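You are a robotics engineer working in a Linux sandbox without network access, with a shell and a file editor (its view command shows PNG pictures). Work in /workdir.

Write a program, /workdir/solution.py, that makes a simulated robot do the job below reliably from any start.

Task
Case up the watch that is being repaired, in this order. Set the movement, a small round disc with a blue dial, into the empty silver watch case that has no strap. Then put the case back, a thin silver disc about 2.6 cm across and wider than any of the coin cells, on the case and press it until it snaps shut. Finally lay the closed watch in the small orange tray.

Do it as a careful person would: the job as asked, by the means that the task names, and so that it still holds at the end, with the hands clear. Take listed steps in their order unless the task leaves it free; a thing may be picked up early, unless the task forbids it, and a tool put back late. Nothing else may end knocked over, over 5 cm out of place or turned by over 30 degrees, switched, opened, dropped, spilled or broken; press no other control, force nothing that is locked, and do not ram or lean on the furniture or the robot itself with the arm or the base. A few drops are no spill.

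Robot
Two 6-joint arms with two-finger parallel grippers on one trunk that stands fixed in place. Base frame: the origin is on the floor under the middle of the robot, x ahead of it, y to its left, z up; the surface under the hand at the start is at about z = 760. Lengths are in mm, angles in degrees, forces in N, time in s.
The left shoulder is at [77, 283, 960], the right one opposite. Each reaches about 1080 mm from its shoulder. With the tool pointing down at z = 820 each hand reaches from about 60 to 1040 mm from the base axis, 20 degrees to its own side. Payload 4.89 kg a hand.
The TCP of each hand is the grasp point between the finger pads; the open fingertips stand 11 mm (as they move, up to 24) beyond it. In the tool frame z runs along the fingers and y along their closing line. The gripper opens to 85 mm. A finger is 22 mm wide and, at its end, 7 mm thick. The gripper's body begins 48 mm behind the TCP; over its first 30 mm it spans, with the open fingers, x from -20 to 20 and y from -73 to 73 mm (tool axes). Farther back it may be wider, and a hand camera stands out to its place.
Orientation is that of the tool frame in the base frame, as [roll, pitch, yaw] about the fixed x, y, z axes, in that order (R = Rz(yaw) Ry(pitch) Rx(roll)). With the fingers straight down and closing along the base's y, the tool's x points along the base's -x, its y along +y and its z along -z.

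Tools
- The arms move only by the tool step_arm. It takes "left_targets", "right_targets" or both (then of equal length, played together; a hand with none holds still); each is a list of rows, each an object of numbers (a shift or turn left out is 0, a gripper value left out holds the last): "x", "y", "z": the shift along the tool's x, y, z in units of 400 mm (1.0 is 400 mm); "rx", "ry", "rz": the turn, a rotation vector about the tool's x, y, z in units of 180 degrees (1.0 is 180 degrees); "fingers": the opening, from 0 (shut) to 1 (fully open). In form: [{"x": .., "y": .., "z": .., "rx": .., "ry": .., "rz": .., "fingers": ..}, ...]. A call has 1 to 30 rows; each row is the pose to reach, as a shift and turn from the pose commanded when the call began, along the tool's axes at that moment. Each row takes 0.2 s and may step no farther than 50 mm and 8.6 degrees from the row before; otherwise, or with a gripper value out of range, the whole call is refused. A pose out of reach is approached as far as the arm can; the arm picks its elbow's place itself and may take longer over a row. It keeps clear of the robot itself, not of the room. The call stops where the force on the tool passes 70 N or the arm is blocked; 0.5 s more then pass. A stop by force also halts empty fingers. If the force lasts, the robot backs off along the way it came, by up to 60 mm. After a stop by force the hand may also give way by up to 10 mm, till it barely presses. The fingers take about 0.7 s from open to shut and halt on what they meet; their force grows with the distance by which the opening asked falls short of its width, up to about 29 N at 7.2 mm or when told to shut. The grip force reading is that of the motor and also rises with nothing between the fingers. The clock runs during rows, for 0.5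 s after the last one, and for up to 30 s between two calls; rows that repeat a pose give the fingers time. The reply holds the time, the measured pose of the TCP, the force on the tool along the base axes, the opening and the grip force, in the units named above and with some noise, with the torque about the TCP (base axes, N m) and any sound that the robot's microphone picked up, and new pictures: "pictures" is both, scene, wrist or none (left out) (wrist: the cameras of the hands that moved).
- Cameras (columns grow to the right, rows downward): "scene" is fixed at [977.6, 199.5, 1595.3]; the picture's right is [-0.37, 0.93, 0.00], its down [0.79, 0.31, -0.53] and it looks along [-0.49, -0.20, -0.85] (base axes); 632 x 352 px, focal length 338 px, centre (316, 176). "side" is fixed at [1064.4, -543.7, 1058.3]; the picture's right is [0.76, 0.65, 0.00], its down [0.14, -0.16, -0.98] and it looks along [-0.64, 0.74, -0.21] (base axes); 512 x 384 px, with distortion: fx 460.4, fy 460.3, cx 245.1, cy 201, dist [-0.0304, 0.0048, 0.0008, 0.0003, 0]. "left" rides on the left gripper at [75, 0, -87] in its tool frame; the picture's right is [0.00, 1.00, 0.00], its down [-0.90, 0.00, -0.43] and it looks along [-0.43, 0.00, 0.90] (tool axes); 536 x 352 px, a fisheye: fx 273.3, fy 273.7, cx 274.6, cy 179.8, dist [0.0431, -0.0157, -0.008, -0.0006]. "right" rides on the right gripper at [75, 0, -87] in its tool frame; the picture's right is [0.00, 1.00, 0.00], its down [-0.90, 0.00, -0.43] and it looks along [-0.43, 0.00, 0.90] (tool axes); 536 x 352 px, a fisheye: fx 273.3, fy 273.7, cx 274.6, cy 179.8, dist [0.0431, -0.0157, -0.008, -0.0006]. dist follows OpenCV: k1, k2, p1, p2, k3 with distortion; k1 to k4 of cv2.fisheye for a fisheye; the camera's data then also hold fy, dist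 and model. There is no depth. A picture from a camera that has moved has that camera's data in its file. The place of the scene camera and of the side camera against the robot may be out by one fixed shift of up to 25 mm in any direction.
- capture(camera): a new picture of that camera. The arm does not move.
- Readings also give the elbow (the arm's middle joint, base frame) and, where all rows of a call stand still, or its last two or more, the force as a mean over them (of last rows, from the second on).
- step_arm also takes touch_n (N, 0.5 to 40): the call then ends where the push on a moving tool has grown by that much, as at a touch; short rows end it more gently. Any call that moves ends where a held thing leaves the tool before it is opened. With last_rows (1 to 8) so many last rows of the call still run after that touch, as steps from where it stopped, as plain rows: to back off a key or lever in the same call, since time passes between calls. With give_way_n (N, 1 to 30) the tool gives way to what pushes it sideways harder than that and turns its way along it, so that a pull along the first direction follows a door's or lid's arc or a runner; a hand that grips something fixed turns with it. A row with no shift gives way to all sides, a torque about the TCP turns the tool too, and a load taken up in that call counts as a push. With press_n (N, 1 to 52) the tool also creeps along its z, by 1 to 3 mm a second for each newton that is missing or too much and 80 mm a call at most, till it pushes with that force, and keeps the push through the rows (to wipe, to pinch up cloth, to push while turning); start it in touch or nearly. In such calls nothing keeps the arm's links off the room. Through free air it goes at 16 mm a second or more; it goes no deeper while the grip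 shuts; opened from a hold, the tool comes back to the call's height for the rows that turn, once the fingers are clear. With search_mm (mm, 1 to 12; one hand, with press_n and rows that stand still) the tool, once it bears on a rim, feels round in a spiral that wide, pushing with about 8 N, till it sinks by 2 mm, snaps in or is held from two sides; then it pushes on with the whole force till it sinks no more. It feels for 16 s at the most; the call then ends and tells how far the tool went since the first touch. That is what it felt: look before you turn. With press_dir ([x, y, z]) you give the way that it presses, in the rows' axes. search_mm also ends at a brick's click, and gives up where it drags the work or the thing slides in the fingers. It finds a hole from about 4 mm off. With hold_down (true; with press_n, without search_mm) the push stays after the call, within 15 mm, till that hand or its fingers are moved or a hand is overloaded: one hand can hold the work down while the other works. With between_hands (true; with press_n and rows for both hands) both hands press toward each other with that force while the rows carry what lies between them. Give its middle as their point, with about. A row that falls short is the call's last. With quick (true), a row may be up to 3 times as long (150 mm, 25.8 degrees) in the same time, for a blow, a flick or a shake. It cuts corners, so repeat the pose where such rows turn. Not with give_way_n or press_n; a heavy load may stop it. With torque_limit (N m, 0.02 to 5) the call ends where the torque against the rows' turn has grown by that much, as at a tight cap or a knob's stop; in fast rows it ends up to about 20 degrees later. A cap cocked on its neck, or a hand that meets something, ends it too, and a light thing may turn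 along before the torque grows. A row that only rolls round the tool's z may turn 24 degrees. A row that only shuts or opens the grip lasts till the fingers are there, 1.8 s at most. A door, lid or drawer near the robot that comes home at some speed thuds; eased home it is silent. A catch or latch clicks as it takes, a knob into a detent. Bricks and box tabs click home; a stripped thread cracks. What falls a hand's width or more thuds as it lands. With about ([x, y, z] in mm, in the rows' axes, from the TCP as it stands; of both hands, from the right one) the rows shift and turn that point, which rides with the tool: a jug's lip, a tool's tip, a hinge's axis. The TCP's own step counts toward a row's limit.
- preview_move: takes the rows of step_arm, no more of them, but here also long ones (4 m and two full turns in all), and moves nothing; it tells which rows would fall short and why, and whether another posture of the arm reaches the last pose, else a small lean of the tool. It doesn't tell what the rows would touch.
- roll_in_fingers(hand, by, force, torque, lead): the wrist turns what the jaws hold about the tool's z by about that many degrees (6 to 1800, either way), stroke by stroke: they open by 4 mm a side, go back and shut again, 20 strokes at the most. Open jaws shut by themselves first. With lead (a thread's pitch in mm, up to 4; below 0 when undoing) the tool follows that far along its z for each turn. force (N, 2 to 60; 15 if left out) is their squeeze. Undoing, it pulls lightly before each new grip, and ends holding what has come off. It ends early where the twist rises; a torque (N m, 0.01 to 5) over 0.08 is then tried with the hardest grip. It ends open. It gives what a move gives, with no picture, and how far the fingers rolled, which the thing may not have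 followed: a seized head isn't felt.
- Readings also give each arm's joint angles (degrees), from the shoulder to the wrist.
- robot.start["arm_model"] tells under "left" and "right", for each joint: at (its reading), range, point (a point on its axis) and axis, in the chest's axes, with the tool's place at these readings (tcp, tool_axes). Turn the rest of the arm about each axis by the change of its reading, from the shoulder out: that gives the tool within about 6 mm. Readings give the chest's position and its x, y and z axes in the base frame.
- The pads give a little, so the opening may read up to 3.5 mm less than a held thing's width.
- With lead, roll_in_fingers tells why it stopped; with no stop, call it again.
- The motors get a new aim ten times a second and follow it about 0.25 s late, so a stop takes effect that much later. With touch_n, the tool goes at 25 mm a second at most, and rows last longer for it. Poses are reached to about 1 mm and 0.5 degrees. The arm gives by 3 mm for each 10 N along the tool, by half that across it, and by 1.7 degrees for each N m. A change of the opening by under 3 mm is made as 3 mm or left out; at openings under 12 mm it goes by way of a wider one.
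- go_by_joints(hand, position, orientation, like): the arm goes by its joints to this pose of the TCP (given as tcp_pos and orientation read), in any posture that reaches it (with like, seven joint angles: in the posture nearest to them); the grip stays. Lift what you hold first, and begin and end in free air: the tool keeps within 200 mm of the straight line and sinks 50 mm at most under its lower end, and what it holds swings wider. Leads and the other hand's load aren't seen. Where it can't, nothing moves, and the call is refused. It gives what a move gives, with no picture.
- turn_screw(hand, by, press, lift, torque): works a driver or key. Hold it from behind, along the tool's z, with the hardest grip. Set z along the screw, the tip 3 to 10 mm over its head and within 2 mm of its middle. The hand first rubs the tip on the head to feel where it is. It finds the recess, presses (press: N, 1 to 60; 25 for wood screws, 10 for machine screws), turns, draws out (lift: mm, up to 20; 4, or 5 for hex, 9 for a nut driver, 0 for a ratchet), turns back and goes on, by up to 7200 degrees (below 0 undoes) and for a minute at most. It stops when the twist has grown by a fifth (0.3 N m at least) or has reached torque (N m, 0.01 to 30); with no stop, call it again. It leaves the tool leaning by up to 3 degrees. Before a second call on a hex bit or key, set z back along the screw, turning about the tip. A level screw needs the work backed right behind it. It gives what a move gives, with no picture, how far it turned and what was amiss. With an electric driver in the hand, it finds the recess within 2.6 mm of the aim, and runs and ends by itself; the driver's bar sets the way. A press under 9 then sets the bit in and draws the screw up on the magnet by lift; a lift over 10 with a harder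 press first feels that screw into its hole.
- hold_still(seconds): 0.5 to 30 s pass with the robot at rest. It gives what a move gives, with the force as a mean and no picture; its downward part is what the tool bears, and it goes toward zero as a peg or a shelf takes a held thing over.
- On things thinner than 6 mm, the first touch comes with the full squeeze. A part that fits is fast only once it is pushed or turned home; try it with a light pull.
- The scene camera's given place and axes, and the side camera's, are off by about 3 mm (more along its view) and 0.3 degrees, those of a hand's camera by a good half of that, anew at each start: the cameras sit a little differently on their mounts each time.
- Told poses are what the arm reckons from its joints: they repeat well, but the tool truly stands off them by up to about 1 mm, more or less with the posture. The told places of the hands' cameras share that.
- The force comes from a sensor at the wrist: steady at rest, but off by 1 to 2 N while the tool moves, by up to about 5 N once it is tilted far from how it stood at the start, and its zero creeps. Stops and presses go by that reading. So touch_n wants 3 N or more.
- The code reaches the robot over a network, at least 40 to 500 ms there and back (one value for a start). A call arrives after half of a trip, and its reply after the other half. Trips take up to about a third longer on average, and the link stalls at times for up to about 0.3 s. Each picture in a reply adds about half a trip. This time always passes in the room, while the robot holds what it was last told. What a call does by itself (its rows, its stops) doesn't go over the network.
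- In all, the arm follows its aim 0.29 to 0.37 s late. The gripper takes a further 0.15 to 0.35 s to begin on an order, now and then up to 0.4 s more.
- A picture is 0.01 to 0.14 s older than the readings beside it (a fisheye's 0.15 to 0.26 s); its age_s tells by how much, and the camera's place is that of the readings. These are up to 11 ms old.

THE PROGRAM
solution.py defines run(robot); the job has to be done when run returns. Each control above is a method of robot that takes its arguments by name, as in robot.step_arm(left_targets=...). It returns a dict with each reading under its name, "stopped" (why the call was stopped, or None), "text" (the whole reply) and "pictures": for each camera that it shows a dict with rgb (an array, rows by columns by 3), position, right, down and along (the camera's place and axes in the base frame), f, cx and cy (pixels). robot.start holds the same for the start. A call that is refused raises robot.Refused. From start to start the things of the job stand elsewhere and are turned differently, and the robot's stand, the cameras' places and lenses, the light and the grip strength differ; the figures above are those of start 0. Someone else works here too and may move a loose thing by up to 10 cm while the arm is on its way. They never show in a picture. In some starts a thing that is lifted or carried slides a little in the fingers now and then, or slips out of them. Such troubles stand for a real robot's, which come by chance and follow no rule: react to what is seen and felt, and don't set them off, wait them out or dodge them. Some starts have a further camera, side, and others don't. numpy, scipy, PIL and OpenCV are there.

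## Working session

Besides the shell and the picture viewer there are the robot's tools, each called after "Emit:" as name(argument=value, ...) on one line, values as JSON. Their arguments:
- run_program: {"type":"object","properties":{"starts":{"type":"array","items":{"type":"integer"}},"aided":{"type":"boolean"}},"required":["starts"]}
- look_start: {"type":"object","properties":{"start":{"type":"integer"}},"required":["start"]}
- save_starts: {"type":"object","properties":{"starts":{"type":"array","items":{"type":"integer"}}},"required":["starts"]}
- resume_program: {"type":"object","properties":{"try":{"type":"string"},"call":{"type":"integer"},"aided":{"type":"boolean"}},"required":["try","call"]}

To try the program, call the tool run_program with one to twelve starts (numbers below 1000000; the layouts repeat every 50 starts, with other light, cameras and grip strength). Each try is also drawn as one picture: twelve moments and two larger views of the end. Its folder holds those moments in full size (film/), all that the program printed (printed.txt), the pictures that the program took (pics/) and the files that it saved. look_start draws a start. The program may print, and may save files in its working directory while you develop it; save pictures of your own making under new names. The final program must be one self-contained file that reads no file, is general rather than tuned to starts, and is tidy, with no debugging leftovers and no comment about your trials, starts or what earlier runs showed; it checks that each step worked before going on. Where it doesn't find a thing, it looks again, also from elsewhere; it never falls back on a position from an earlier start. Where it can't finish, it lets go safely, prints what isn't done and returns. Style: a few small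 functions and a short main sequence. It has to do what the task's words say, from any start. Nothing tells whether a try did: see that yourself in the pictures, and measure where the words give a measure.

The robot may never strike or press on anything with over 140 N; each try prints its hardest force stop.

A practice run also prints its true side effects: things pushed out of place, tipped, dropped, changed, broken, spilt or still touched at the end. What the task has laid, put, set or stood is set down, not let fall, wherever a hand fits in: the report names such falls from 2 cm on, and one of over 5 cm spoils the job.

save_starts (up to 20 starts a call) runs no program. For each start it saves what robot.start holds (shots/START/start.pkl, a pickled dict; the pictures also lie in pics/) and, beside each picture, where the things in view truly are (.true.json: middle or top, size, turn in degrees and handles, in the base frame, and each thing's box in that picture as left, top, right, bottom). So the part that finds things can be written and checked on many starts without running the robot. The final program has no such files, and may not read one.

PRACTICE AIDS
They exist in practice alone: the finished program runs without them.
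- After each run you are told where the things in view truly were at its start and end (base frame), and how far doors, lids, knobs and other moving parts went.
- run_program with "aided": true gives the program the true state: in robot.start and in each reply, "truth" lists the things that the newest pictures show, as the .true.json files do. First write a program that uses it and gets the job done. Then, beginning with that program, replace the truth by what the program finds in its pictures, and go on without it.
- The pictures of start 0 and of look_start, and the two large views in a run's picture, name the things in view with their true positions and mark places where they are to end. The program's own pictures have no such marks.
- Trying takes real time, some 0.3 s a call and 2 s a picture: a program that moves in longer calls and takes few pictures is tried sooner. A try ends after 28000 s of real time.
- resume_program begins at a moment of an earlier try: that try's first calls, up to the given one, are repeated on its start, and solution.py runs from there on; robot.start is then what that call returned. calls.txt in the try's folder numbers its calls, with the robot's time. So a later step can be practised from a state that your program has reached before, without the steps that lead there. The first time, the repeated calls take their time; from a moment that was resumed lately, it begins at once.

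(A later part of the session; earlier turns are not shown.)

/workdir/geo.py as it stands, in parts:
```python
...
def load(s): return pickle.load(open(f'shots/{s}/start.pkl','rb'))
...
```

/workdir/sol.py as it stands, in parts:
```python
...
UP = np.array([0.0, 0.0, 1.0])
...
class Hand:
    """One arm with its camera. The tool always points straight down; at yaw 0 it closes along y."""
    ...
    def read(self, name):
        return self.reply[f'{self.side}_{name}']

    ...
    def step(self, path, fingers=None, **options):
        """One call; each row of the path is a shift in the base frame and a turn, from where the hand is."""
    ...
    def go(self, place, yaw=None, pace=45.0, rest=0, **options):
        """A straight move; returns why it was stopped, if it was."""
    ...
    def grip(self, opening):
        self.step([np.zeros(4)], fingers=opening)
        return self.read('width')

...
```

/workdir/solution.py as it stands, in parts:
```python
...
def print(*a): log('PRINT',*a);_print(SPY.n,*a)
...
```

Emit:
run_program(starts=[4,10,20,17,13,26,54,35], aided=true)

```text
start 4: the program ran to its end; ended at 363 s after 239 calls; force stops 0; side effects: none; picture: runs/024_start4/film.png
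truly, at the start (base frame, mm): watch movement middle [817.0, 159.0, 762.0], turned 90.0 degrees; watch case well top [455.0, 264.0, 763.0], turned 62.0 degrees; watch case middle [455.0, 264.0, 763.0], turned 140.0 degrees; orange parts tray top [320.0, -75.0, 763.0], turned -63.0 degrees; tape roll middle [683.0, -48.0, 784.0], turned 90.0 degrees; display stand middle [697.0, -75.0, 794.0], turned 52.0 degrees; black chronograph middle [624.0, 19.0, 766.0], turned 99.0 degrees; mesh strap middle [692.0, 21.0, 764.0], turned 70.0 degrees; black watch long strap middle [697.0, 29.0, 762.0], turned to -0.3 degrees (shut -100.0, open 35.0); black watch short strap middle [567.0, 8.0, 762.0], turned to 0.6 degrees (shut -100.0, open 35.0); red nozzle middle [745.0, -19.0, 764.0], turned 155.0 degrees; fitness band middle [753.0, 30.0, 769.0], turned 82.0 degrees; eyeglass loupe middle [550.0, -150.0, 776.0], turned 90.0 degrees; movement holder middle [525.0, -85.0, 765.0], turned 90.0 degrees; mesh strap middle middle [704.0, 54.0, 763.0], turned to 0.0 degrees (shut -90.0, open 90.0); strap buckle middle [666.0, 80.0, 764.0], turned 100.0 degrees
truly, at the end (base frame, mm): watch movement middle [320.0, -74.0, 769.0], turned 129.0 degrees; watch case well top [320.0, -74.0, 767.0], turned 122.0 degrees; watch case middle [320.0, -74.0, 767.0], turned -160.0 degrees; orange parts tray top [320.0, -75.0, 763.0], turned -63.0 degrees; case back middle [320.0, -74.0, 772.0], turned -176.0 degrees; parts tray middle [320.0, -75.0, 769.0], turned -67.0 degrees; lid middle [515.0, -325.0, 970.0], turned 90.0 degrees; movement holder middle [525.0, -85.0, 765.0], turned 90.0 degrees; eyeglass loupe middle [550.0, -150.0, 776.0], turned 90.0 degrees; cleaner cover middle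 [593.0, -690.0, 861.0], turned to -0.0 degrees (shut 0.0, open 100.0); water bottle middle [515.0, -325.0, 866.0], turned 90.0 degrees; bar box lid middle [529.0, 100.0, 777.0], turned to -0.0 degrees (shut 0.0, open 170.0); black watch short strap middle [567.0, 8.0, 762.0], turned to 0.6 degrees (shut -100.0, open 35.0); spring bar box middle [528.0, 100.0, 768.0], turned 90.0 degrees; black chronograph middle [624.0, 19.0, 766.0], turned 99.0 degrees; ultrasonic cleaner middle [602.0, -690.0, 809.0], turned 90.0 degrees
truly, parts that move: black watch long strap turns from -100 (shut) to 35 (open) degrees: -0.3 at the start, -0.3 to -0.3 on the way, -0.3 at the end; black watch short strap turns from -100 (shut) to 35 (open) degrees: 0.6 at the start, 0.6 to 0.6 on the way, 0.6 at the end; mesh strap middle turns from -90 (shut) to 90 (open) degrees: 0 at the start, 0 to 0 on the way, 0 at the end; blue watch long strap turns from -100 (shut) to 35 (open) degrees: -0.1 at the start, -0.1 to -0.1 on the way, -0.1 at the end; worn strap end turns from -70 (shut) to 70 (open) degrees: -0.1 at the start, -0.1 to -0.1 on the way, -0.1 at the end; blue watch short strap turns from -100 (shut) to 35 (open) degrees: -0 at the start, -0 to -0 on the way, -0 at the end; mint pack lid turns from 0 (shut) to 130 (open) degrees: -0 at the start, -0 to -0 on the way, -0 at the end; clove pack lid turns from 0 (shut) to 130 (open) degrees: 0 at the start, 0 to 0 on the way, 0 at the end
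239 The closed watch lies in the tray.

start 10: the program ran to its end; ended at 399 s after 290 calls; force stops 1, the hardest at 70 N; side effects: none; picture: runs/024_start10/film.png
truly, at the start (base frame, mm): watch movement middle [817.0, 159.0, 762.0], turned 90.0 degrees; watch case well top [316.0, 132.0, 763.0], turned 139.0 degrees; watch case middle [316.0, 132.0, 763.0], turned -143.0 degrees; orange parts tray top [423.0, -282.0, 763.0], turned -22.0 degrees; lid middle [817.0, -234.0, 860.0], turned 170.0 degrees; lid middle [515.0, -325.0, 970.0], turned 90.0 degrees; scent bottle middle [740.0, -234.0, 809.0], turned 85.0 degrees; oil bottle middle [817.0, -234.0, 811.0], turned 170.0 degrees; press lever middle [739.0, 316.0, 850.0], turned to 0.0 degrees (shut -59.0, open 7.0); display stand middle [697.0, -75.0, 794.0], turned 52.0 degrees; frosted cap middle [794.0, -204.0, 772.0], turned 90.0 degrees; water bottle middle [515.0, -325.0, 866.0], turned 90.0 degrees; cell box lid middle [656.0, 266.0, 781.0], turned to -0.0 degrees (shut 0.0, open 150.0); press ram middle [705.0, 274.0, 801.0], slid to 0.0 (shut -14.0, open 2.0); heart mirror middle [646.0, 201.0, 773.0], turned 90.0 degrees; eyeglass loupe middle [550.0, -150.0, 776.0], turned 90.0 degrees
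truly, at the end (base frame, mm): watch movement middle [423.0, -283.0, 769.0], turned 162.0 degrees; watch case well top [423.0, -283.0, 767.0], turned 167.0 degrees; watch case middle [423.0, -283.0, 767.0], turned -115.0 degrees; orange parts tray top [423.0, -282.0, 763.0], turned -22.0 degrees; lid middle [515.0, -325.0, 970.0], turned 90.0 degrees; water bottle middle [515.0, -325.0, 866.0], turned 90.0 degrees; case back middle [423.0, -283.0, 773.0], turned 105.0 degrees; parts tray middle [423.0, -282.0, 769.0], turned -26.0 degrees; plastic beaker middle [515.0, -410.0, 815.0], turned 90.0 degrees; eyeglass loupe middle [550.0, -150.0, 776.0], turned 90.0 degrees; movement holder middle [525.0, -85.0, 765.0], turned 90.0 degrees; cleaner cover middle [593.0, -690.0, 861.0], turned to -0.0 degrees (shut 0.0, open 100.0); tester arm middle [547.0, -485.0, 819.0], turned to -0.0 degrees (shut 0.0, open 36.0); button cell middle [587.0, -400.0, 767.0], turned 90.0 degrees; coin cell middle [616.0, -369.0, 766.0], turned -150.0 degrees; coin cell middle [616.0, -400.0, 766.0], turned 170.0 degrees
truly, parts that move: press lever turns from -59 (shut) to 7 (open) degrees: 0 at the start, 0 to 0 on the way, 0 at the end; cell box lid turns from 0 (shut) to 150 (open) degrees: -0 at the start, -0 to -0 on the way, -0 at the end; press ram slides from -14 (shut) to 2 (open) mm: 0 at the start, 0 to 0 on the way, 0 at the end; blue watch short strap turns from -100 (shut) to 35 (open) degrees: -0 at the start, -0 to -0 on the way, -0 at the end; brown watch short strap turns from -100 (shut) to 35 (open) degrees: -0 at the start, -0 to -0 on the way, -0 at the end; mint pack lid turns from 0 (shut) to 130 (open) degrees: -0 at the start, -0 to -0 on the way, -0 at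 the end; clove pack lid turns from 0 (shut) to 130 (open) degrees: 0 at the start, 0 to 0 on the way, 0 at the end; black watch short strap turns from -100 (shut) to 35 (open) degrees: 0.6 at the start, 0.6 to 0.6 on the way, 0.6 at the end
290 The closed watch lies in the tray.

start 20: the program ran to its end; ended at 613 s after 396 calls; force stops 0; side effects: movement tipped; watch case tipped; watch case was dropped, not set down; picture: runs/024_start20/film.png
truly, at the start (base frame, mm): watch movement middle [645.0, 268.0, 762.0], turned 24.0 degrees; watch case well top [279.0, 62.0, 763.0], turned 73.0 degrees; watch case middle [279.0, 62.0, 763.0], turned 151.0 degrees; orange parts tray top [389.0, -378.0, 763.0], turned 113.0 degrees; blue watch short strap middle [518.0, 277.0, 762.0], turned to -0.0 degrees (shut -100.0, open 35.0); stopped watch middle [520.0, 330.0, 765.0], turned 176.0 degrees; cell box lid middle [656.0, 216.0, 781.0], turned to -0.0 degrees (shut 0.0, open 150.0); lid middle [515.0, -375.0, 970.0], turned 90.0 degrees; press lever middle [739.0, 266.0, 850.0], turned to 0.0 degrees (shut -59.0, open 7.0); heart mirror middle [646.0, 151.0, 773.0], turned 90.0 degrees; cell box middle [656.0, 216.0, 770.0], turned 82.0 degrees; press ram middle [705.0, 224.0, 801.0], slid to 0.0 (shut -14.0, open 2.0); blue watch long strap middle [526.0, 394.0, 762.0], turned to -0.1 degrees (shut -100.0, open 35.0); case press middle [719.0, 241.0, 808.0], turned 52.0 degrees; mobile phone middle [761.0, 228.0, 826.0], turned 51.0 degrees; case back middle [365.0, 220.0, 771.0], turned 90.0 degrees
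truly, at the end (base frame, mm): watch movement middle [397.0, -341.0, 768.0], turned -34.0 degrees; watch case well top [397.0, -341.0, 769.0], turned -94.0 degrees; watch case middle [397.0, -341.0, 769.0], turned -172.0 degrees; orange parts tray top [386.0, -334.0, 763.0], turned 113.0 degrees; lid middle [515.0, -375.0, 970.0], turned 90.0 degrees; water bottle middle [515.0, -375.0, 866.0], turned 90.0 degrees; parts tray middle [386.0, -334.0, 769.0], turned 109.0 degrees; case back middle [397.0, -341.0, 765.0], turned -175.0 degrees; plastic beaker middle [515.0, -460.0, 815.0], turned 90.0 degrees; tester arm middle [547.0, -535.0, 819.0], turned to -0.0 degrees (shut 0.0, open 36.0); eyeglass loupe middle [550.0, -200.0, 776.0], turned 90.0 degrees; button cell middle [587.0, -419.0, 767.0], turned 130.0 degrees; button cell middle [587.0, -450.0, 767.0], turned 90.0 degrees; coin cell middle [616.0, -419.0, 766.0], turned -150.0 degrees; coin cell middle [616.0, -450.0, 766.0], turned 170.0 degrees; movement holder middle [525.0, -135.0, 765.0], turned 90.0 degrees
truly, parts that move: blue watch short strap turns from -100 (shut) to 35 (open) degrees: -0 at the start, -0 to -0 on the way, -0 at the end; cell box lid turns from 0 (shut) to 150 (open) degrees: -0 at the start, -0 to -0 on the way, -0 at the end; press lever turns from -59 (shut) to 7 (open) degrees: 0 at the start, 0 to 0 on the way, 0 at the end; press ram slides from -14 (shut) to 2 (open) mm: 0 at the start, 0 to 0 on the way, 0 at the end; blue watch long strap turns from -100 (shut) to 35 (open) degrees: -0.1 at the start, -0.1 to -0.1 on the way, -0.1 at the end; black watch short strap turns from -100 (shut) to 35 (open) degrees: 0.6 at the start, 0.6 to 0.6 on the way, 0.6 at the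 end; bar box lid turns from 0 (shut) to 170 (open) degrees: -0 at the start, -0 to -0 on the way, -0 at the end; mint pack lid turns from 0 (shut) to 130 (open) degrees: -0 at the start, -0 to -0 on the way, -0 at the end
250 Trouble: the closed watch slipped out of the fingers.
272 Trouble: the closed watch slipped out of the fingers.
287 Trouble: the fingers missed the closed watch.
324 Trouble: the fingers missed the closed watch.
359 Trouble: the fingers missed the closed watch.
394 Trouble: the fingers missed the closed watch.
396 Not done: laying the watch in the tray.

start 17: the program ran to its end; ended at 255 s after 181 calls; force stops 0; side effects: none; picture: runs/024_start17/film.png
truly, at the start (base frame, mm): watch movement middle [867.0, 28.0, 762.0], turned 24.0 degrees; watch case well top [418.0, -108.0, 763.0], turned 26.0 degrees; watch case middle [418.0, -108.0, 763.0], turned 104.0 degrees; orange parts tray top [445.0, -390.0, 763.0], turned 90.0 degrees; lid middle [565.0, -425.0, 970.0], turned 90.0 degrees; water bottle middle [565.0, -425.0, 866.0], turned 90.0 degrees; blue watch short strap middle [568.0, 227.0, 762.0], turned to -0.0 degrees (shut -100.0, open 35.0); cell box lid middle [706.0, 166.0, 781.0], turned to -0.0 degrees (shut 0.0, open 150.0); heart mirror middle [696.0, 101.0, 773.0], turned 90.0 degrees; stopped watch middle [570.0, 280.0, 765.0], turned 176.0 degrees; press lever middle [789.0, 216.0, 850.0], turned to 0.0 degrees (shut -59.0, open 7.0); cell box middle [706.0, 166.0, 770.0], turned 82.0 degrees; press ram middle [755.0, 174.0, 801.0], slid to 0.0 (shut -14.0, open 2.0); plastic beaker middle [565.0, -510.0, 815.0], turned 90.0 degrees; case press middle [769.0, 191.0, 808.0], turned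 52.0 degrees; button cell middle [637.0, -469.0, 767.0], turned 130.0 degrees
truly, at the end (base frame, mm): watch movement middle [918.0, 54.0, 762.0], turned 30.0 degrees; watch case well top [418.0, -108.0, 763.0], turned 26.0 degrees; watch case middle [418.0, -108.0, 763.0], turned 104.0 degrees; orange parts tray top [445.0, -390.0, 763.0], turned 90.0 degrees; press lever middle [789.0, 216.0, 850.0], turned to 0.0 degrees (shut -59.0, open 7.0); mobile phone middle [811.0, 178.0, 826.0], turned 51.0 degrees; press ram middle [755.0, 174.0, 801.0], slid to 0.0 (shut -14.0, open 2.0); lid middle [866.0, 389.0, 968.0], turned 70.0 degrees; case press middle [769.0, 191.0, 808.0], turned 52.0 degrees; green watch middle [769.0, 127.0, 772.0], turned 145.0 degrees; empty lighter middle [802.0, 93.0, 765.0], turned 73.0 degrees; black tweezers middle [873.0, 151.0, 764.0], turned 75.0 degrees; tweezer leaf middle [880.0, 160.0, 764.0], turned to -0.0 degrees (shut 0.0, open 4.0); green watch long strap middle [775.0, 59.0, 771.0], turned to -0.0 degrees (shut -25.0, open 70.0); green watch short strap middle [753.0, 93.0, 772.0], turned to -0.0 degrees (shut -25.0, open 70.0); grey screwdriver middle [885.0, 132.0, 763.0], turned 80.0 degrees
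truly, parts that move: blue watch short strap turns from -100 (shut) to 35 (open) degrees: -0 at the start, -0 to -0 on the way, -0 at the end; cell box lid turns from 0 (shut) to 150 (open) degrees: -0 at the start, -0 to -0 on the way, -0 at the end; press lever turns from -59 (shut) to 7 (open) degrees: 0 at the start, 0 to 0 on the way, 0 at the end; press ram slides from -14 (shut) to 2 (open) mm: 0 at the start, 0 to 0 on the way, 0 at the end; tester arm turns from 0 (shut) to 36 (open) degrees: -0 at the start, -0 to -0 on the way, -0 at the end; mint pack lid turns from 0 (shut) to 130 (open) degrees: -0 at the start, -0 to -0 on the way, -0 at the end; clove pack lid turns from 0 (shut) to 130 (open) degrees: 0 at the start, 0 to 0 on the way, 0 at the end; black watch long strap turns from -100 (shut) to 35 (open) degrees: -0.3 at the start, -0.3 to -0.3 on the way, -0.3 at the end
134 Trouble: the movement is out of the left hand's reach.
143 Trouble: the movement is out of the left hand's reach.
152 Trouble: the movement is out of the left hand's reach.
161 Trouble: the movement is out of the left hand's reach.
170 Trouble: the movement is out of the left hand's reach.
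179 Trouble: the movement is out of the left hand's reach.
181 Not done: setting the movement into the case, putting the back on, pressing it shut, laying the watch in the tray.

start 13: the program ran to its end; ended at 1449 s after 835 calls; force stops 0; side effects: tweezers tipped; phone was pushed out of place; driver grey was pushed out of place; tweezers was pushed out of place; picture: runs/024_start13/film.png
truly, at the start (base frame, mm): watch movement middle [815.0, -28.0, 762.0], turned -105.0 degrees; watch case well top [298.0, -105.0, 763.0], turned -177.0 degrees; watch case middle [298.0, -105.0, 763.0], turned -99.0 degrees; orange parts tray top [413.0, -178.0, 763.0], turned 134.0 degrees; blue watch short strap middle [518.0, 177.0, 762.0], turned to -0.0 degrees (shut -100.0, open 35.0); lid middle [515.0, -475.0, 970.0], turned 90.0 degrees; eyeglass loupe middle [550.0, -300.0, 776.0], turned 90.0 degrees; cell box lid middle [656.0, 116.0, 781.0], turned to -0.0 degrees (shut 0.0, open 150.0); stopped watch middle [520.0, 230.0, 765.0], turned 176.0 degrees; heart mirror middle [646.0, 51.0, 773.0], turned 90.0 degrees; display stand middle [697.0, -224.0, 794.0], turned 52.0 degrees; cell box middle [656.0, 116.0, 770.0], turned 82.0 degrees; tape roll middle [683.0, -197.0, 784.0], turned 90.0 degrees; press lever middle [739.0, 167.0, 850.0], turned to 0.0 degrees (shut -59.0, open 7.0); press ram middle [705.0, 124.0, 801.0], slid to 0.0 (shut -14.0, open 2.0); scent bottle middle [740.0, -384.0, 809.0], turned 85.0 degrees
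truly, at the end (base frame, mm): watch movement middle [900.0, 22.0, 762.0], turned -119.0 degrees; watch case well top [298.0, -105.0, 763.0], turned -177.0 degrees; watch case middle [298.0, -105.0, 763.0], turned -99.0 degrees; orange parts tray top [413.0, -178.0, 763.0], turned 134.0 degrees; stopped watch middle [520.0, 230.0, 765.0], turned 176.0 degrees; blue watch short strap middle [518.0, 177.0, 762.0], turned to -0.0 degrees (shut -100.0, open 35.0); press lever middle [738.0, 166.0, 842.0], turned to 7.0 degrees (shut -59.0, open 7.0); blue watch long strap middle [526.0, 294.0, 762.0], turned to -0.1 degrees (shut -100.0, open 35.0); cell box lid middle [656.0, 116.0, 781.0], turned to -0.0 degrees (shut 0.0, open 150.0); press ram middle [705.0, 124.0, 799.0], slid to 1.6 (shut -14.0, open 2.0); cell box middle [656.0, 116.0, 770.0], turned 82.0 degrees; heart mirror middle [646.0, 51.0, 773.0], turned 90.0 degrees; case back middle [365.0, 120.0, 771.0], turned 90.0 degrees; case press middle [719.0, 141.0, 808.0], turned 52.0 degrees; lid middle [622.0, 388.0, 801.0], turned 76.0 degrees; lid middle [816.0, 339.0, 968.0], turned 70.0 degrees
truly, parts that move: blue watch short strap turns from -100 (shut) to 35 (open) degrees: -0 at the start, -0 to -0 on the way, -0 at the end; cell box lid turns from 0 (shut) to 150 (open) degrees: -0 at the start, -0 to -0 on the way, -0 at the end; press lever turns from -59 (shut) to 7 (open) degrees: 0 at the start, 0 to 7 on the way, 7 at the end; press ram slides from -14 (shut) to 2 (open) mm: 0 at the start, 0 to 1.6 on the way, 1.6 at the end; blue watch long strap turns from -100 (shut) to 35 (open) degrees: -0.1 at the start, -0.1 to -0.1 on the way, -0.1 at the end; black watch short strap turns from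 -100 (shut) to 35 (open) degrees: 0.6 at the start, 0.6 to 0.6 on the way, 0.6 at the end; buckle strap end turns from -100 (shut) to 100 (open) degrees: -0.3 at the start, -0.3 to -0.3 on the way, -0.3 at the end; blue strap end turns from -100 (shut) to 100 (open) degrees: -0 at the start, -0 to -0 on the way, -0 at the end
224 Trouble: something is in the way of the right hand.
342 Trouble: the movement was not found.
469 Trouble: the movement was not found.
585 Trouble: something is in the way of the right hand.
711 Trouble: the movement was not found.
833 Trouble: the movement was not found.
835 Not done: setting the movement into the case, putting the back on, pressing it shut, laying the watch in the tray.

start 26: the program ran to its end; ended at 456 s after 322 calls; force stops 0; side effects: movement tipped; watch case tipped; picture: runs/024_start26/film.png
truly, at the start (base frame, mm): watch movement middle [806.0, 3.0, 762.0], turned 72.0 degrees; watch case well top [341.0, 214.0, 763.0], turned -33.0 degrees; watch case middle [341.0, 214.0, 763.0], turned 45.0 degrees; orange parts tray top [424.0, -360.0, 763.0], turned -94.0 degrees; lid middle [515.0, -425.0, 970.0], turned 90.0 degrees; press lever middle [738.0, 217.0, 850.0], turned to 0.0 degrees (shut -59.0, open 7.0); mobile phone middle [761.0, 179.0, 826.0], turned 51.0 degrees; press ram middle [705.0, 174.0, 801.0], slid to 0.0 (shut -14.0, open 2.0); case press middle [719.0, 191.0, 808.0], turned 52.0 degrees; lid middle [816.0, 389.0, 968.0], turned 70.0 degrees; cell box lid middle [656.0, 166.0, 781.0], turned to -0.0 degrees (shut 0.0, open 150.0); worn strap middle [673.0, 328.0, 761.0], turned -9.0 degrees; worn strap end middle [693.0, 325.0, 761.0], turned to -0.0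 degrees (shut -70.0, open 70.0); parts bag middle [732.0, 289.0, 765.0], its own corners [[758.0, 275.0, 763.0], [756.0, 308.0, 765.0], [708.0, 304.0, 766.0], [709.0, 272.0, 767.0]], 100% lying open; cell box middle [656.0, 166.0, 770.0], turned 82.0 degrees; spare movement middle [737.0, 289.0, 762.0], turned 91.0 degrees
truly, at the end (base frame, mm): watch movement middle [419.0, -301.0, 764.0], turned -104.0 degrees; watch case well top [419.0, -301.0, 765.0], turned 100.0 degrees; watch case middle [419.0, -301.0, 765.0], turned 22.0 degrees; orange parts tray top [425.0, -365.0, 763.0], turned -92.0 degrees; lid middle [515.0, -425.0, 970.0], turned 90.0 degrees; water bottle middle [515.0, -425.0, 866.0], turned 90.0 degrees; case back middle [419.0, -301.0, 761.0], turned 16.0 degrees; parts tray middle [425.0, -365.0, 769.0], turned -96.0 degrees; eyeglass loupe middle [550.0, -250.0, 776.0], turned 90.0 degrees; movement holder middle [525.0, -185.0, 765.0], turned 90.0 degrees; plastic beaker middle [515.0, -510.0, 815.0], turned 90.0 degrees; coin cell middle [616.0, -469.0, 766.0], turned -150.0 degrees; black watch short strap middle [567.0, -91.0, 762.0], turned to 0.6 degrees (shut -100.0, open 35.0); tester arm middle [547.0, -585.0, 819.0], turned to -0.0 degrees (shut 0.0, open 36.0); coin cell middle [616.0, -500.0, 766.0], turned 170.0 degrees; cell tray middle [630.0, -485.0, 765.0], turned 90.0 degrees
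truly, parts that move: press lever turns from -59 (shut) to 7 (open) degrees: 0 at the start, 0 to 0 on the way, 0 at the end; press ram slides from -14 (shut) to 2 (open) mm: 0 at the start, 0 to 0 on the way, 0 at the end; cell box lid turns from 0 (shut) to 150 (open) degrees: -0 at the start, -0 to -0 on the way, -0 at the end; worn strap end turns from -70 (shut) to 70 (open) degrees: -0 at the start, -0 to -0 on the way, -0 at the end; clove pack lid turns from 0 (shut) to 130 (open) degrees: 0 at the start, 0 to 0 on the way, 0 at the end; mint pack lid turns from 0 (shut) to 130 (open) degrees: -0 at the start, -0 to -0 on the way, -0 at the end; buckle strap end turns from -100 (shut) to 100 (open) degrees: -0.3 at the start, -0.3 to -0.3 on the way, -0.3 at the end; black watch long strap turns from -100 (shut) to 35 (open) degrees: -0.3 at the start, -0.3 to -0.3 on the way, -0.3 at the end
232 Trouble: the closed watch slipped out of the fingers.
268 Trouble: the fingers missed the closed watch.
281 Trouble: the fingers missed the closed watch.
294 Trouble: the fingers missed the closed watch.
307 Trouble: the fingers missed the closed watch.
320 Trouble: the fingers missed the closed watch.
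322 Not done: laying the watch in the tray.

start 54: the program ran to its end; ended at 450 s after 280 calls; force stops 0; side effects: movement tipped; watch case tipped; watch case was dropped, not set down; picture: runs/024_start54/film.png
truly, at the start (base frame, mm): watch movement middle [817.0, 159.0, 762.0], turned 90.0 degrees; watch case well top [455.0, 264.0, 763.0], turned 62.0 degrees; watch case middle [455.0, 264.0, 763.0], turned 140.0 degrees; orange parts tray top [320.0, -75.0, 763.0], turned -63.0 degrees; movement holder middle [525.0, -85.0, 765.0], turned 90.0 degrees; black watch short strap middle [567.0, 8.0, 762.0], turned to 0.6 degrees (shut -100.0, open 35.0); black chronograph middle [624.0, 19.0, 766.0], turned 99.0 degrees; tape roll middle [683.0, -48.0, 784.0], turned 90.0 degrees; eyeglass loupe middle [550.0, -150.0, 776.0], turned 90.0 degrees; display stand middle [697.0, -75.0, 794.0], turned 52.0 degrees; bar box lid middle [529.0, 100.0, 777.0], turned to -0.0 degrees (shut 0.0, open 170.0); stopped watch middle [520.0, 380.0, 765.0], turned 176.0 degrees; blue watch long strap middle [526.0, 444.0, 762.0], turned to -0.1 degrees (shut -100.0, open 35.0); spring bar box middle [528.0, 100.0, 768.0], turned 90.0 degrees; mesh strap middle [692.0, 21.0, 764.0], turned 70.0 degrees; lid middle [622.0, 538.0, 801.0], turned 76.0 degrees
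truly, at the end (base frame, mm): watch movement middle [320.0, -74.0, 768.0], turned -64.0 degrees; watch case well top [320.0, -74.0, 769.0], turned -77.0 degrees; watch case middle [320.0, -74.0, 769.0], turned -155.0 degrees; orange parts tray top [320.0, -75.0, 763.0], turned -63.0 degrees; parts tray middle [320.0, -75.0, 769.0], turned -67.0 degrees; case back middle [320.0, -74.0, 765.0], turned -145.0 degrees; lid middle [515.0, -325.0, 970.0], turned 90.0 degrees; movement holder middle [525.0, -85.0, 765.0], turned 90.0 degrees; eyeglass loupe middle [550.0, -150.0, 776.0], turned 90.0 degrees; cleaner cover middle [593.0, -690.0, 861.0], turned to -0.0 degrees (shut 0.0, open 100.0); bar box lid middle [529.0, 100.0, 777.0], turned to -0.0 degrees (shut 0.0, open 170.0); black watch short strap middle [567.0, 8.0, 762.0], turned to 0.6 degrees (shut -100.0, open 35.0); spring bar box middle [528.0, 100.0, 768.0], turned 90.0 degrees; water bottle middle [515.0, -325.0, 866.0], turned 90.0 degrees; black chronograph middle [624.0, 19.0, 766.0], turned 99.0 degrees; ultrasonic cleaner middle [602.0, -690.0, 809.0], turned 90.0 degrees
truly, parts that move: black watch short strap turns from -100 (shut) to 35 (open) degrees: 0.6 at the start, 0.6 to 0.6 on the way, 0.6 at the end; bar box lid turns from 0 (shut) to 170 (open) degrees: -0 at the start, -0 to -0 on the way, -0 at the end; blue watch long strap turns from -100 (shut) to 35 (open) degrees: -0.1 at the start, -0.1 to -0.1 on the way, -0.1 at the end; blue watch short strap turns from -100 (shut) to 35 (open) degrees: -0 at the start, -0 to -0 on the way, -0 at the end; press lever turns from -59 (shut) to 7 (open) degrees: 0 at the start, 0 to 0 on the way, 0 at the end; leather strap middle turns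 from -70 (shut) to 70 (open) degrees: 0 at the start, 0 to 0 on the way, 0 at the end; black watch long strap turns from -100 (shut) to 35 (open) degrees: -0.3 at the start, -0.3 to -0.3 on the way, -0.3 at the end; mint pack lid turns from 0 (shut) to 130 (open) degrees: -0 at the start, -0 to -0 on the way, -0 at the end
228 Trouble: the closed watch slipped out of the fingers.
280 The closed watch lies in the tray.

start 35: the program ran to its end; ended at 454 s after 288 calls; force stops 0; side effects: case back tipped; picture: runs/024_start35/film.png
truly, at the start (base frame, mm): watch movement middle [867.0, 159.0, 762.0], turned 90.0 degrees; watch case well top [361.0, 28.0, 763.0], turned 7.0 degrees; watch case middle [361.0, 28.0, 763.0], turned 85.0 degrees; orange parts tray top [460.0, -254.0, 763.0], turned -109.0 degrees; lid middle [565.0, -325.0, 970.0], turned 90.0 degrees; water bottle middle [565.0, -325.0, 866.0], turned 90.0 degrees; blue watch short strap middle [568.0, 327.0, 762.0], turned to -0.0 degrees (shut -100.0, open 35.0); heart mirror middle [696.0, 201.0, 773.0], turned 90.0 degrees; cell box lid middle [706.0, 266.0, 781.0], turned to -0.0 degrees (shut 0.0, open 150.0); eyeglass loupe middle [600.0, -150.0, 776.0], turned 90.0 degrees; press lever middle [789.0, 316.0, 850.0], turned to 0.0 degrees (shut -59.0, open 7.0); cell box middle [706.0, 266.0, 770.0], turned 82.0 degrees; press ram middle [755.0, 274.0, 801.0], slid to 0.0 (shut -14.0, open 2.0); stopped watch middle [570.0, 380.0, 765.0], turned 176.0 degrees; bar box lid middle [579.0, 100.0, 777.0], turned to -0.0 degrees (shut 0.0, open 170.0); black watch head middle [685.0, 156.0, 766.0], turned 120.0 degrees
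truly, at the end (base frame, mm): watch movement middle [346.0, 32.0, 765.0], turned 23.0 degrees; watch case well top [346.0, 32.0, 763.0], turned 6.0 degrees; watch case middle [346.0, 32.0, 763.0], turned 84.0 degrees; orange parts tray top [460.0, -254.0, 763.0], turned -109.0 degrees; case back middle [379.0, 22.0, 761.0], turned 52.0 degrees; bar box lid middle [579.0, 100.0, 777.0], turned to -0.0 degrees (shut 0.0, open 170.0); spring bar box middle [578.0, 100.0, 768.0], turned 90.0 degrees; movement holder middle [575.0, -85.0, 765.0], turned 90.0 degrees; black watch short strap middle [617.0, 8.0, 762.0], turned to 0.6 degrees (shut -100.0, open 35.0); black cap middle [415.0, 270.0, 765.0], turned 90.0 degrees; cleaner cover middle [643.0, -690.0, 861.0], turned to -0.0 degrees (shut 0.0, open 100.0); eyeglass loupe middle [600.0, -150.0, 776.0], turned 90.0 degrees; lid middle [565.0, -325.0, 970.0], turned 90.0 degrees; parts tray middle [460.0, -254.0, 769.0], turned -113.0 degrees; black chronograph middle [674.0, 19.0, 766.0], turned 99.0 degrees; ultrasonic cleaner plug middle [615.0, -869.0, 835.0], turned -180.0 degrees
truly, parts that move: blue watch short strap turns from -100 (shut) to 35 (open) degrees: -0 at the start, -0 to -0 on the way, -0 at the end; cell box lid turns from 0 (shut) to 150 (open) degrees: -0 at the start, -0 to -0 on the way, -0 at the end; press lever turns from -59 (shut) to 7 (open) degrees: 0 at the start, 0 to 0 on the way, 0 at the end; press ram slides from -14 (shut) to 2 (open) mm: 0 at the start, 0 to 0 on the way, 0 at the end; bar box lid turns from 0 (shut) to 170 (open) degrees: -0 at the start, -0 to -0 on the way, -0 at the end; mint pack lid turns from 0 (shut) to 130 (open) degrees: -0 at the start, -0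 to -0 on the way, -0 at the end; clove pack lid turns from 0 (shut) to 130 (open) degrees: 0 at the start, 0 to 0 on the way, 0 at the end; brown watch short strap turns from -100 (shut) to 35 (open) degrees: -0 at the start, -0 to -0 on the way, -0 at the end
190 Trouble: the back does not lie on the case.
206 Trouble: the fingers missed the case back.
222 Trouble: the fingers missed the case back.
237 Trouble: the fingers missed the case back.
270 Trouble: the fingers missed the case back.
286 Trouble: the fingers missed the case back.
288 Not done: putting the back on, pressing it shut, laying the watch in the tray.
```

```bash
cd /workdir
f(){ grep -v "fit_circle   z7[67]" runs/024_start$1/log.txt | awk -v a=$2 -v b=$3 '$1>=a && $1<=b' | cut -c1-190; }; echo ==35; f 35 140 206; echo ==54; f 54 205 280; echo ==26; f 26 215 268; echo ==20; f 20 235 290
```

```text
==35
140 settle [-0.14 -0.18 -0.1 ]
147 put_on_case [h case [361.0, 28.0, 763.0] y85.0 t0] [vement [361.0, 29.0, 765.0] y18.0 t8] [e back [415.0, 270.0, 771.0] y90.0 t0]
147 recognise case with the movement [362.45  28.95 765.5 ] [h case [361.0, 28.0, 763.0] y85.0 t0]
147 candidates case back 26 [[415.0, 268.0], [864.0, 157.0], [818.0, 434.0]]
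153 recognise case back [416.72 270.44 770.5 ] [e back [415.0, 270.0, 771.0] y90.0 t0]
157 recognise case back [416.67 270.72 770.5 ] [e back [415.0, 270.0, 771.0] y90.0 t0]
157 inspect_disc left case back guess [415. 268.] yaw -95 hand [413.2 230.8 813.7]
161 touch 759.11 at [416.5 271.1 783.2]
164 pick case back w25.9 hang 20.0
164 route [[360.0, 4.0, -95.0]] z819
168 recognise case with the movement [362.54  29.12 765.5 ] [h case [361.0, 28.0, 763.0] y85.0 t0]
172 recognise case with the movement [362.56  29.   765.5 ] [h case [361.0, 28.0, 763.0] y85.0 t0]
172 inspect_disc left case with the movement guess [362.41  29.08] yaw -95 hand [358.6 -10.7 813. ]
172 fit_circle   z793.0 R13.15 -> [360.21 -11.36] r13.33 sh0.81 in hand [ 1.61 -0.66]
176 touch 766.66 at [360.7  30.  790.6]
183 settle [ 0.05 -0.07  0.14]
190 put_on_case [h case [361.0, 30.0, 763.0] y88.0 t0] [vement [362.0, 30.0, 765.0] y26.0 t9] [e back [359.0, 25.0, 768.0] y77.0 t3]
190 recognise closed watch [360.83  27.42 765.5 ] [h case [361.0, 30.0, 763.0] y88.0 t0]
190 PRINT Trouble: the back does not lie on the case.
195 recognise case back [362.21  28.45 770.5 ] [e back [359.0, 25.0, 768.0] y77.0 t3]
199 recognise case back [361.95  28.81 770.5 ] [e back [359.0, 25.0, 768.0] y77.0 t3]
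199 inspect_disc left case back guess [362.56  29.  ] yaw -95 hand [358.5 -11.4 812.9]
203 touch 759.20 at [362.8  28.5 783.2]
206 PRINT Trouble: the fingers missed the case back.
==54
205 press {'press_n': 20} [-1.7, 0.7, 19.8] [455.8 264.9 793.2]
206 press {'press_n': 30} [-2.3, 0.3, 30.1] [456.2 264.8 793. ]
207 press {'press_n': 38} [-3.9, 0.1, 38.5] [457.  265.  792.8]
208 !! None ['heard: snap'] [457.2, 265.0, 791.6] [329.0, -680.3, 1100.4]
208 press {'press_n': 45} [-3.6, 1.6, 45.7] [457.2 265.  791.6]
210 candidates orange tray 26 [[318.0548095703125, -77.13247680664062]]
215 recognise closed watch [456.27 264.54 765.5 ] [h case [455.0, 263.0, 763.0] y140.0 t0]
219 recognise closed watch [456.12 264.47 765.5 ] [h case [455.0, 263.0, 763.0] y140.0 t0]
219 inspect_disc left closed watch guess [455.45 264.88] yaw -40 hand [486.8 238.5 810.1]
223 touch 759.01 at [456.1 264.4 783.1]
226 pick closed watch w26.7 hang 19.7
226 route [[362.0, -89.0, -15.0]] z819
228 !! stopped in row 8 (left hand): the held thing left the tool; the commanded pose is now the  [] [378.2, -21.3, 844.8] [329.8, -679.7, 1100.6]
228 PRINT Trouble: the closed watch slipped out of the fingers.
233 recognise closed watch None [h case [383.0, 12.0, 765.0] y156.0 t180]
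233 inspect_disc left closed watch guess [378.2 -21.3] yaw None hand [403.6 -16.8 829.9]
246 candidates closed watch 4 [[384.0, 13.0], [583.0, -356.0], [574.0, 11.0]]
250 recognise closed watch [384.66  13.08 765.5 ] [h case [383.0, 12.0, 765.0] y156.0 t180]
254 recognise closed watch [384.2   13.43 765.5 ] [h case [383.0, 12.0, 765.0] y156.0 t180]
254 inspect_disc left closed watch guess [384.  13.] yaw -25 hand [420.8  -3.5 808.3]
258 touch 758.93 at [384.1  13.8 783.2]
261 pick closed watch w26.7 hang 19.9
265 inspect_tray (array([319.72, -74.35]), np.int64(25)) [s tray [320.0, -75.0, 763.0] y-63.0 tNone]
271 touch 765.03 at [320.  -74.5 789.3]
279 inspect_tray (array([319.92, -74.15]), np.int64(25)) [s tray [320.0, -75.0, 763.0] y-63.0 tNone]
280 PRINT The closed watch lies in the tray.
280 cpu 12 [vement [320.0, -74.0, 768.0] y-64.0 t175] [h case [320.0, -74.0, 769.0] y-155.0 t180] [e back [320.0, -74.0, 765.0] y-145.0 t180] [s tray [320.0, -75.0, 763.0] y-63.0 tNone]
==26
219 recognise closed watch [341.   215.29 765.5 ] [h case [341.0, 214.0, 763.0] y46.0 t0]
223 recognise closed watch [341.01 215.28 765.5 ] [h case [341.0, 214.0, 763.0] y46.0 t0]
223 inspect_disc right closed watch guess [340.91 215.43] yaw 50 hand [367.7 246.4 808.1]
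227 touch 758.82 at [341.1 215.3 783. ]
230 pick closed watch w27.4 hang 19.5
230 route [[449.0, -324.0, 55.0]] z822
232 !! stopped in row 13 (right hand): the held thing left the tool; the commanded pose is now th [] [330.2, 679.8, 1098.8] [451.0, -323.5, 846.5]
232 PRINT Trouble: the closed watch slipped out of the fingers.
237 recognise closed watch None [h case [419.0, -301.0, 765.0] y22.0 t180]
237 inspect_disc right closed watch guess [ 451.  -323.5] yaw None hand [ 465.1 -302.6  830.4]
255 candidates closed watch 4 [[419.0, -299.0], [625.0, -75.0], [671.0, 32.0]]
260 recognise closed watch [ 419.48 -299.47  765.5 ] [h case [419.0, -301.0, 765.0] y22.0 t180]
264 recognise closed watch [ 419.5  -300.11  765.5 ] [h case [419.0, -301.0, 765.0] y22.0 t180]
264 inspect_disc right closed watch guess [ 419. -299.] yaw 20 hand [ 456.9 -285.5  808. ]
266 touch 777.01 at [ 419.8 -300.2  800.8]
268 PRINT Trouble: the fingers missed the closed watch.
==20
239 recognise closed watch [279.32  61.42 765.5 ] [h case [279.0, 61.0, 763.0] y151.0 t0]
243 recognise closed watch [279.12  61.15 765.5 ] [h case [279.0, 61.0, 763.0] y151.0 t0]
243 inspect_disc right closed watch guess [279.93  62.42] yaw -30 hand [313.9  41.2 808.1]
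247 touch 758.78 at [278.9  60.9 782.9]
250 !! stopped in row 4 (right hand): the held thing left the tool; the commanded pose is now the [] [329.8, 679.1, 1100.4] [278.5, 61.0, 797.0]
250 PRINT Trouble: the closed watch slipped out of the fingers.
255 recognise closed watch [279.04  60.92 765.5 ] [h case [279.0, 61.0, 763.0] y150.0 t0]
259 recognise closed watch [279.09  60.87 765.5 ] [h case [279.0, 61.0, 763.0] y150.0 t0]
259 inspect_disc right closed watch guess [278.5  61. ] yaw -30 hand [313.5  41.  807.8]
263 touch 758.59 at [279.3  60.6 782.8]
266 pick closed watch w26.8 hang 19.2
266 route [[412.0, -419.0, -55.0]] z822
270 inspect_tray (array([ 389.2, -378.6]), np.int64(10)) [s tray [389.0, -378.0, 763.0] y113.0 tNone]
272 !! stopped in row 7 (right hand): the held thing left the tool; the commanded pose is now the ['heard: thud'] [329.9, 679.1, 1100.4] [396.5, -391.3, 936.6]
272 PRINT Trouble: the closed watch slipped out of the fingers.
277 recognise closed watch [ 401.54 -392.93  765.5 ] [h case [401.0, -391.0, 769.0] y-169.0 t180]
282 recognise closed watch [ 401.96 -391.96  765.5 ] [h case [401.0, -391.0, 769.0] y-169.0 t180]
282 inspect_disc right closed watch guess [ 396.5 -391.3] yaw 10 hand [ 440.4 -385.8  968.1]
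285 touch 776.33 at [ 401.7 -391.8  800.6]
287 PRINT Trouble: the fingers missed the closed watch.
```

```bash
cd /workdir; f(){ grep -v "fit_circle   z7[67]" runs/024_start$1/log.txt | awk -v a=$2 -v b=$3 '$1>=a && $1<=b' | cut -c1-200; }; echo ==13; f 13 80 226; echo ==10; f 10 0 300 | grep -B3 -A3 '!! stop'; echo ==17; f 17 100 134; for s in 4 10 20 26 54; do echo $s $(grep "press {" runs/024_start$s/log.txt | tail -1); grep "route\|in hand\|put_on" runs/024_start$s/log.txt | cut -c1-170; done
```

```text
==13
83 candidates movement 26 [[812.0, -31.0], [515.0, 156.0], [850.0, 207.0]]
83 candidates empty case 26 [[296.0, -109.0], [664.0, -78.0], [551.0, -310.0]]
108 fit_camera [-0.26  0.14  0.25  1.71  0.74 -0.15]
114 recognise movement None [vement [900.0, 22.0, 762.0] y-119.0 t0]
114 inspect_disc right movement guess [812. -31.] yaw None hand [837.  -30.9 829.8]
127 candidates movement 4 [[901.0, 23.0], [854.0, 210.0], [738.0, 155.0]]
131 recognise movement None [vement [900.0, 22.0, 762.0] y-119.0 t0]
131 inspect_disc right movement guess [901.  23.] yaw None hand [861.6 -10.6 830.6]
134 recognise movement None [vement [900.0, 22.0, 762.0] y-119.0 t0]
134 inspect_disc right movement guess [826. -93.] yaw None hand [851.3 -92.5 830.1]
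217 candidates movement 26 [[898.0, 22.0], [760.0, 210.0], [515.0, 155.0]]
221 recognise movement None [vement [900.0, 22.0, 762.0] y-119.0 t0]
221 inspect_disc right movement guess [898.  22.] yaw None hand [860.5  -9.4 830.2]
224 PRINT Trouble: something is in the way of the right hand.
==10
232 press {'press_n': 20} [-1.1, 0.3, 17.4] [318.3 129.8 793.3]
233 press {'press_n': 30} [-3.0, 1.5, 30.8] [318.5 129.6 793. ]
234 press {'press_n': 38} [-4.3, 2.3, 37.7] [319.  129.4 792.6]
235 !! stopped in row 4 (left hand): the force on the tool passed its limit at 70 N (the readings ['heard: snap'] [319.5, 129.1, 792.6] [329.9, -680.2, 1099.6]
235 press {'press_n': 45} [-0.6, 0.3, 1.8] [319.5 129.1 792.6]
236 !! None ['heard: pop'] [319.1, 129.3, 809.1] [330.0, -680.0, 1099.6]
236 candidates orange tray 26 [[423.5000915527344, -281.00006103515625]]
==17
107 fit_camera [-0.52 -0.03 -0.09  0.64 -0.21  0.74]
113 recognise movement None [vement [918.0, 54.0, 762.0] y30.0 t0]
113 inspect_disc left movement guess [863.  27.] yaw None hand [873.5  34.7 829.5]
126 candidates movement 4 [[918.0, 53.0], [811.0, 317.0], [903.0, 258.0]]
130 recognise movement [917.67  53.13 763.  ] [vement [918.0, 54.0, 762.0] y30.0 t0]
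134 recognise movement [917.31  53.03 763.  ] [vement [918.0, 54.0, 762.0] y30.0 t0]
134 inspect_disc left movement guess [918.  53.] yaw 40 hand [902.9  96.  810. ]
134 PRINT Trouble: the movement is out of the left hand's reach.
4 201 press {'press_n': 52} [-3.4, -0.3, 51.2] [457.4 263.7 792.2]
123 route [[477.0, 258.0, -15.0]] z879
132 fit_circle   z788.5 R10.6 -> [486.06 238.28] r10.84 sh1.00 in hand [-0.04 -0.52]
146 put_on_case [h case [455.0, 264.0, 763.0] y140.0 t0] [vement [455.0, 265.0, 765.0] y72.0 t11] [e back [365.0, 270.0, 771.0] y90.0 t0]
170 fit_circle   z793.4 R13.15 -> [484.4  238.97] r13.02 sh0.89 in hand [-0.6   0.27]
183 put_on_case [h case [455.0, 264.0, 763.0] y141.0 t0] [vement [455.0, 265.0, 765.0] y72.0 t8] [e back [455.0, 264.0, 769.0] y124.0 t0]
220 route [[353.0, -105.0, -40.0]] z819
10 235 press {'press_n': 45} [-0.6, 0.3, 1.8] [319.5 129.1 792.6]
140 route [[619.0, -44.0, -10.0], [340.0, 125.0, -10.0]] z855
150 fit_circle   z786.2 R10.6 -> [348.05 155.09] r10.83 sh1.00 in hand [ 0.45 -1.21]
167 put_on_case [h case [316.0, 132.0, 763.0] y-143.0 t0] [vement [316.0, 132.0, 765.0] y133.0 t8] [e back [365.0, 270.0, 771.0] y90.0 t0]
191 fit_circle   z788.0 R13.15 -> [348.79 157.02] r13.15 sh0.78 in hand [ 1.79 -0.08]
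218 put_on_case [h case [316.0, 132.0, 763.0] y-143.0 t0] [vement [316.0, 132.0, 765.0] y133.0 t8] [e back [316.0, 132.0, 769.0] y75.0 t0]
269 route [[446.0, -242.0, 60.0]] z816
20 205 press {'press_n': 45} [-2.2, 2.3, 41.5] [281.4 60.5 791.7]
123 route [[305.0, 54.0, -15.0]] z830
131 fit_circle   z786.1 R10.6 -> [317.48  40.95] r11.29 sh0.98 in hand [ 3.08 -1.05]
146 put_on_case [h case [279.0, 62.0, 763.0] y151.0 t0] [vement [279.0, 62.0, 765.0] y13.0 t7] [e back [365.0, 220.0, 771.0] y90.0 t0]
163 route [[278.0, 38.0, -95.0]] z810
171 fit_circle   z787.9 R13.15 -> [315.65  46.83] r13.21 sh1.00 in hand [0.05 0.43]
188 put_on_case [h case [279.0, 62.0, 763.0] y151.0 t0] [vement [279.0, 62.0, 765.0] y12.0 t8] [e back [279.0, 62.0, 769.0] y154.0 t0]
266 route [[412.0, -419.0, -55.0]] z822
26 211 press {'press_n': 52} [-3.5, -5.2, 51.1] [343.1 218. 791.6]
124 route [[496.0, -108.0, -48.0], [353.0, 189.0, -55.0]] z822
133 fit_circle   z786.6 R10.6 -> [366.82 246.23] r10.80 sh1.00 in hand [0.32 0.53]
150 put_on_case [h case [341.0, 214.0, 763.0] y45.0 t0] [vement [341.0, 214.0, 765.0] y162.0 t0] [e back [365.0, 170.0, 771.0] y90.0 t0]
174 fit_circle   z788.0 R13.15 -> [363.1  245.32] r13.27 sh0.98 in hand [-0.4   0.62]
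193 put_on_case [h case [341.0, 214.0, 763.0] y45.0 t0] [vement [341.0, 214.0, 765.0] y171.0 t7] [e back [340.0, 214.0, 769.0] y52.0 t0]
230 route [[449.0, -324.0, 55.0]] z822
54 208 press {'press_n': 45} [-3.6, 1.6, 45.7] [457.2 265. 791.6]
123 route [[479.0, 260.0, -5.0]] z879
132 fit_circle   z788.1 R10.6 -> [486.85 240.97] r10.93 sh1.00 in hand [0.75 1.27]
145 put_on_case [h case [455.0, 264.0, 763.0] y140.0 t0] [vement [455.0, 265.0, 765.0] y50.0 t9] [e back [365.0, 270.0, 771.0] y90.0 t0]
169 fit_circle   z791.4 R13.15 -> [487.57 240.13] r13.03 sh0.87 in hand [1.47 0.23]
191 put_on_case [h case [455.0, 264.0, 763.0] y140.0 t0] [vement [455.0, 265.0, 765.0] y49.0 t9] [e back [455.0, 264.0, 769.0] y130.0 t0]
226 route [[362.0, -89.0, -15.0]] z819
```

```bash
cd /workdir; cat > kp.py <<'E'
import sys,pickle,cv2,numpy as np
# kp.py rundir x0,x1,y0,y1,scale,percol n1 n2 ...
K={n:p for n,p,T in pickle.load(open(f'runs/{sys.argv[1]}/keep.pkl','rb'))}
x0,x1,y0,y1,k,m=map(float,sys.argv[2].split(','));m=int(m);ims=[]
for t in sys.argv[3:]:
    im=cv2.resize(K[int(t)]['rgb'][int(y0):int(y1),int(x0):int(x1),::-1],None,fx=k,fy=k,interpolation=cv2.INTER_CUBIC);cv2.putText(im,t,(5,20),0,0.6,(0,255,255),2);ims.append(im)
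while len(ims)%m: ims.append(ims[0]*0)
cv2.imwrite('v/a.png',np.vstack([np.hstack(ims[i:i+m]) for i in range(0,len(ims),m)]))
E
python kp.py 024_start35 215,335,90,290,2.5,4 157 168 172 190
```

```text
(no output)
```

View /workdir/v/a.png

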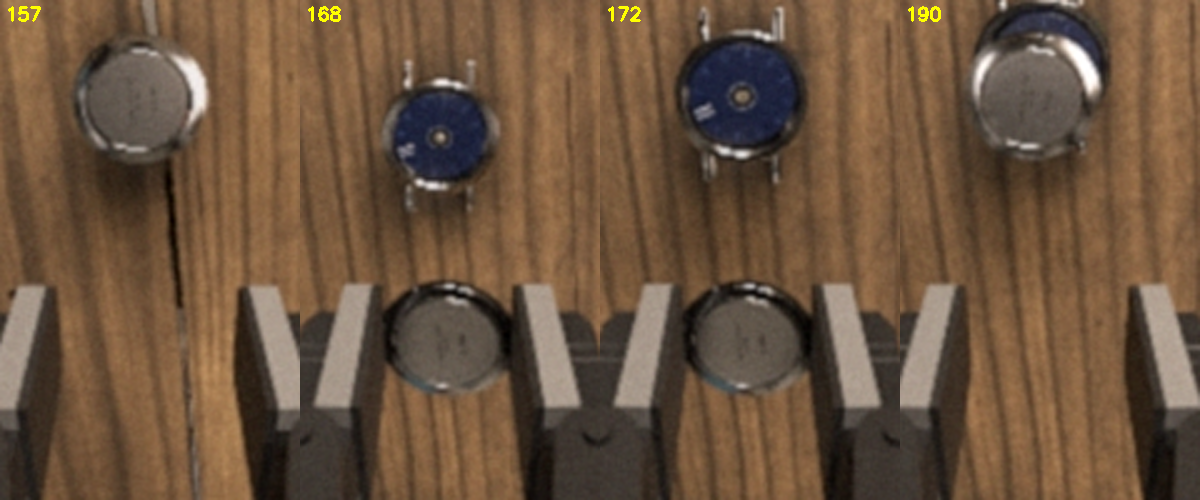

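```bash
cd /workdir; cat > x1.py <<'E'

np.set_printoptions(precision=1, suppress=True, linewidth=200)
class B: places={}
def run(robot):
    import sys
    h=Hand(robot,SIDE,B);T={}
    def rel(tag):
        for t in h.reply.get('truth',[]): T[t['name']]=t
        t=T.get('watch case')
        print(tag,h.place,'w',h.read('width'),'F',h.read('grasp_force'),t and (np.array(t['centre'])-h.place,t['yaw'],t['tilt']),(h.reply['stopped'] or '')[:70])
    p0=h.place
    for lift in LIFTS:
        h.go([*p0[:2],783+lift],pace=3,rest=2,pictures='wrist');h.grip(0);rel(f'grip {lift}')
        h.go(h.place+10*UP,pace=3,pictures='wrist');rel('up');ok=True
        for i in range(8):
            s=h.go([*(p0[:2]+[40,-400]*np.array(1-i%2)),808],h.yaw,pictures='none');rel('go')
            if s: ok=False;break
        if not ok:
            h.step(np.zeros((3,4)),pictures='wrist');rel('after');return
        h.go([*p0[:2],783+lift+1],pace=3,rest=2);h.grip(38);rel('open')
E
(cat sol.py; echo "SIDE='right';LIFTS=(2,2,0)"; cat x1.py) > solution.py
```

```text
(no output)
```

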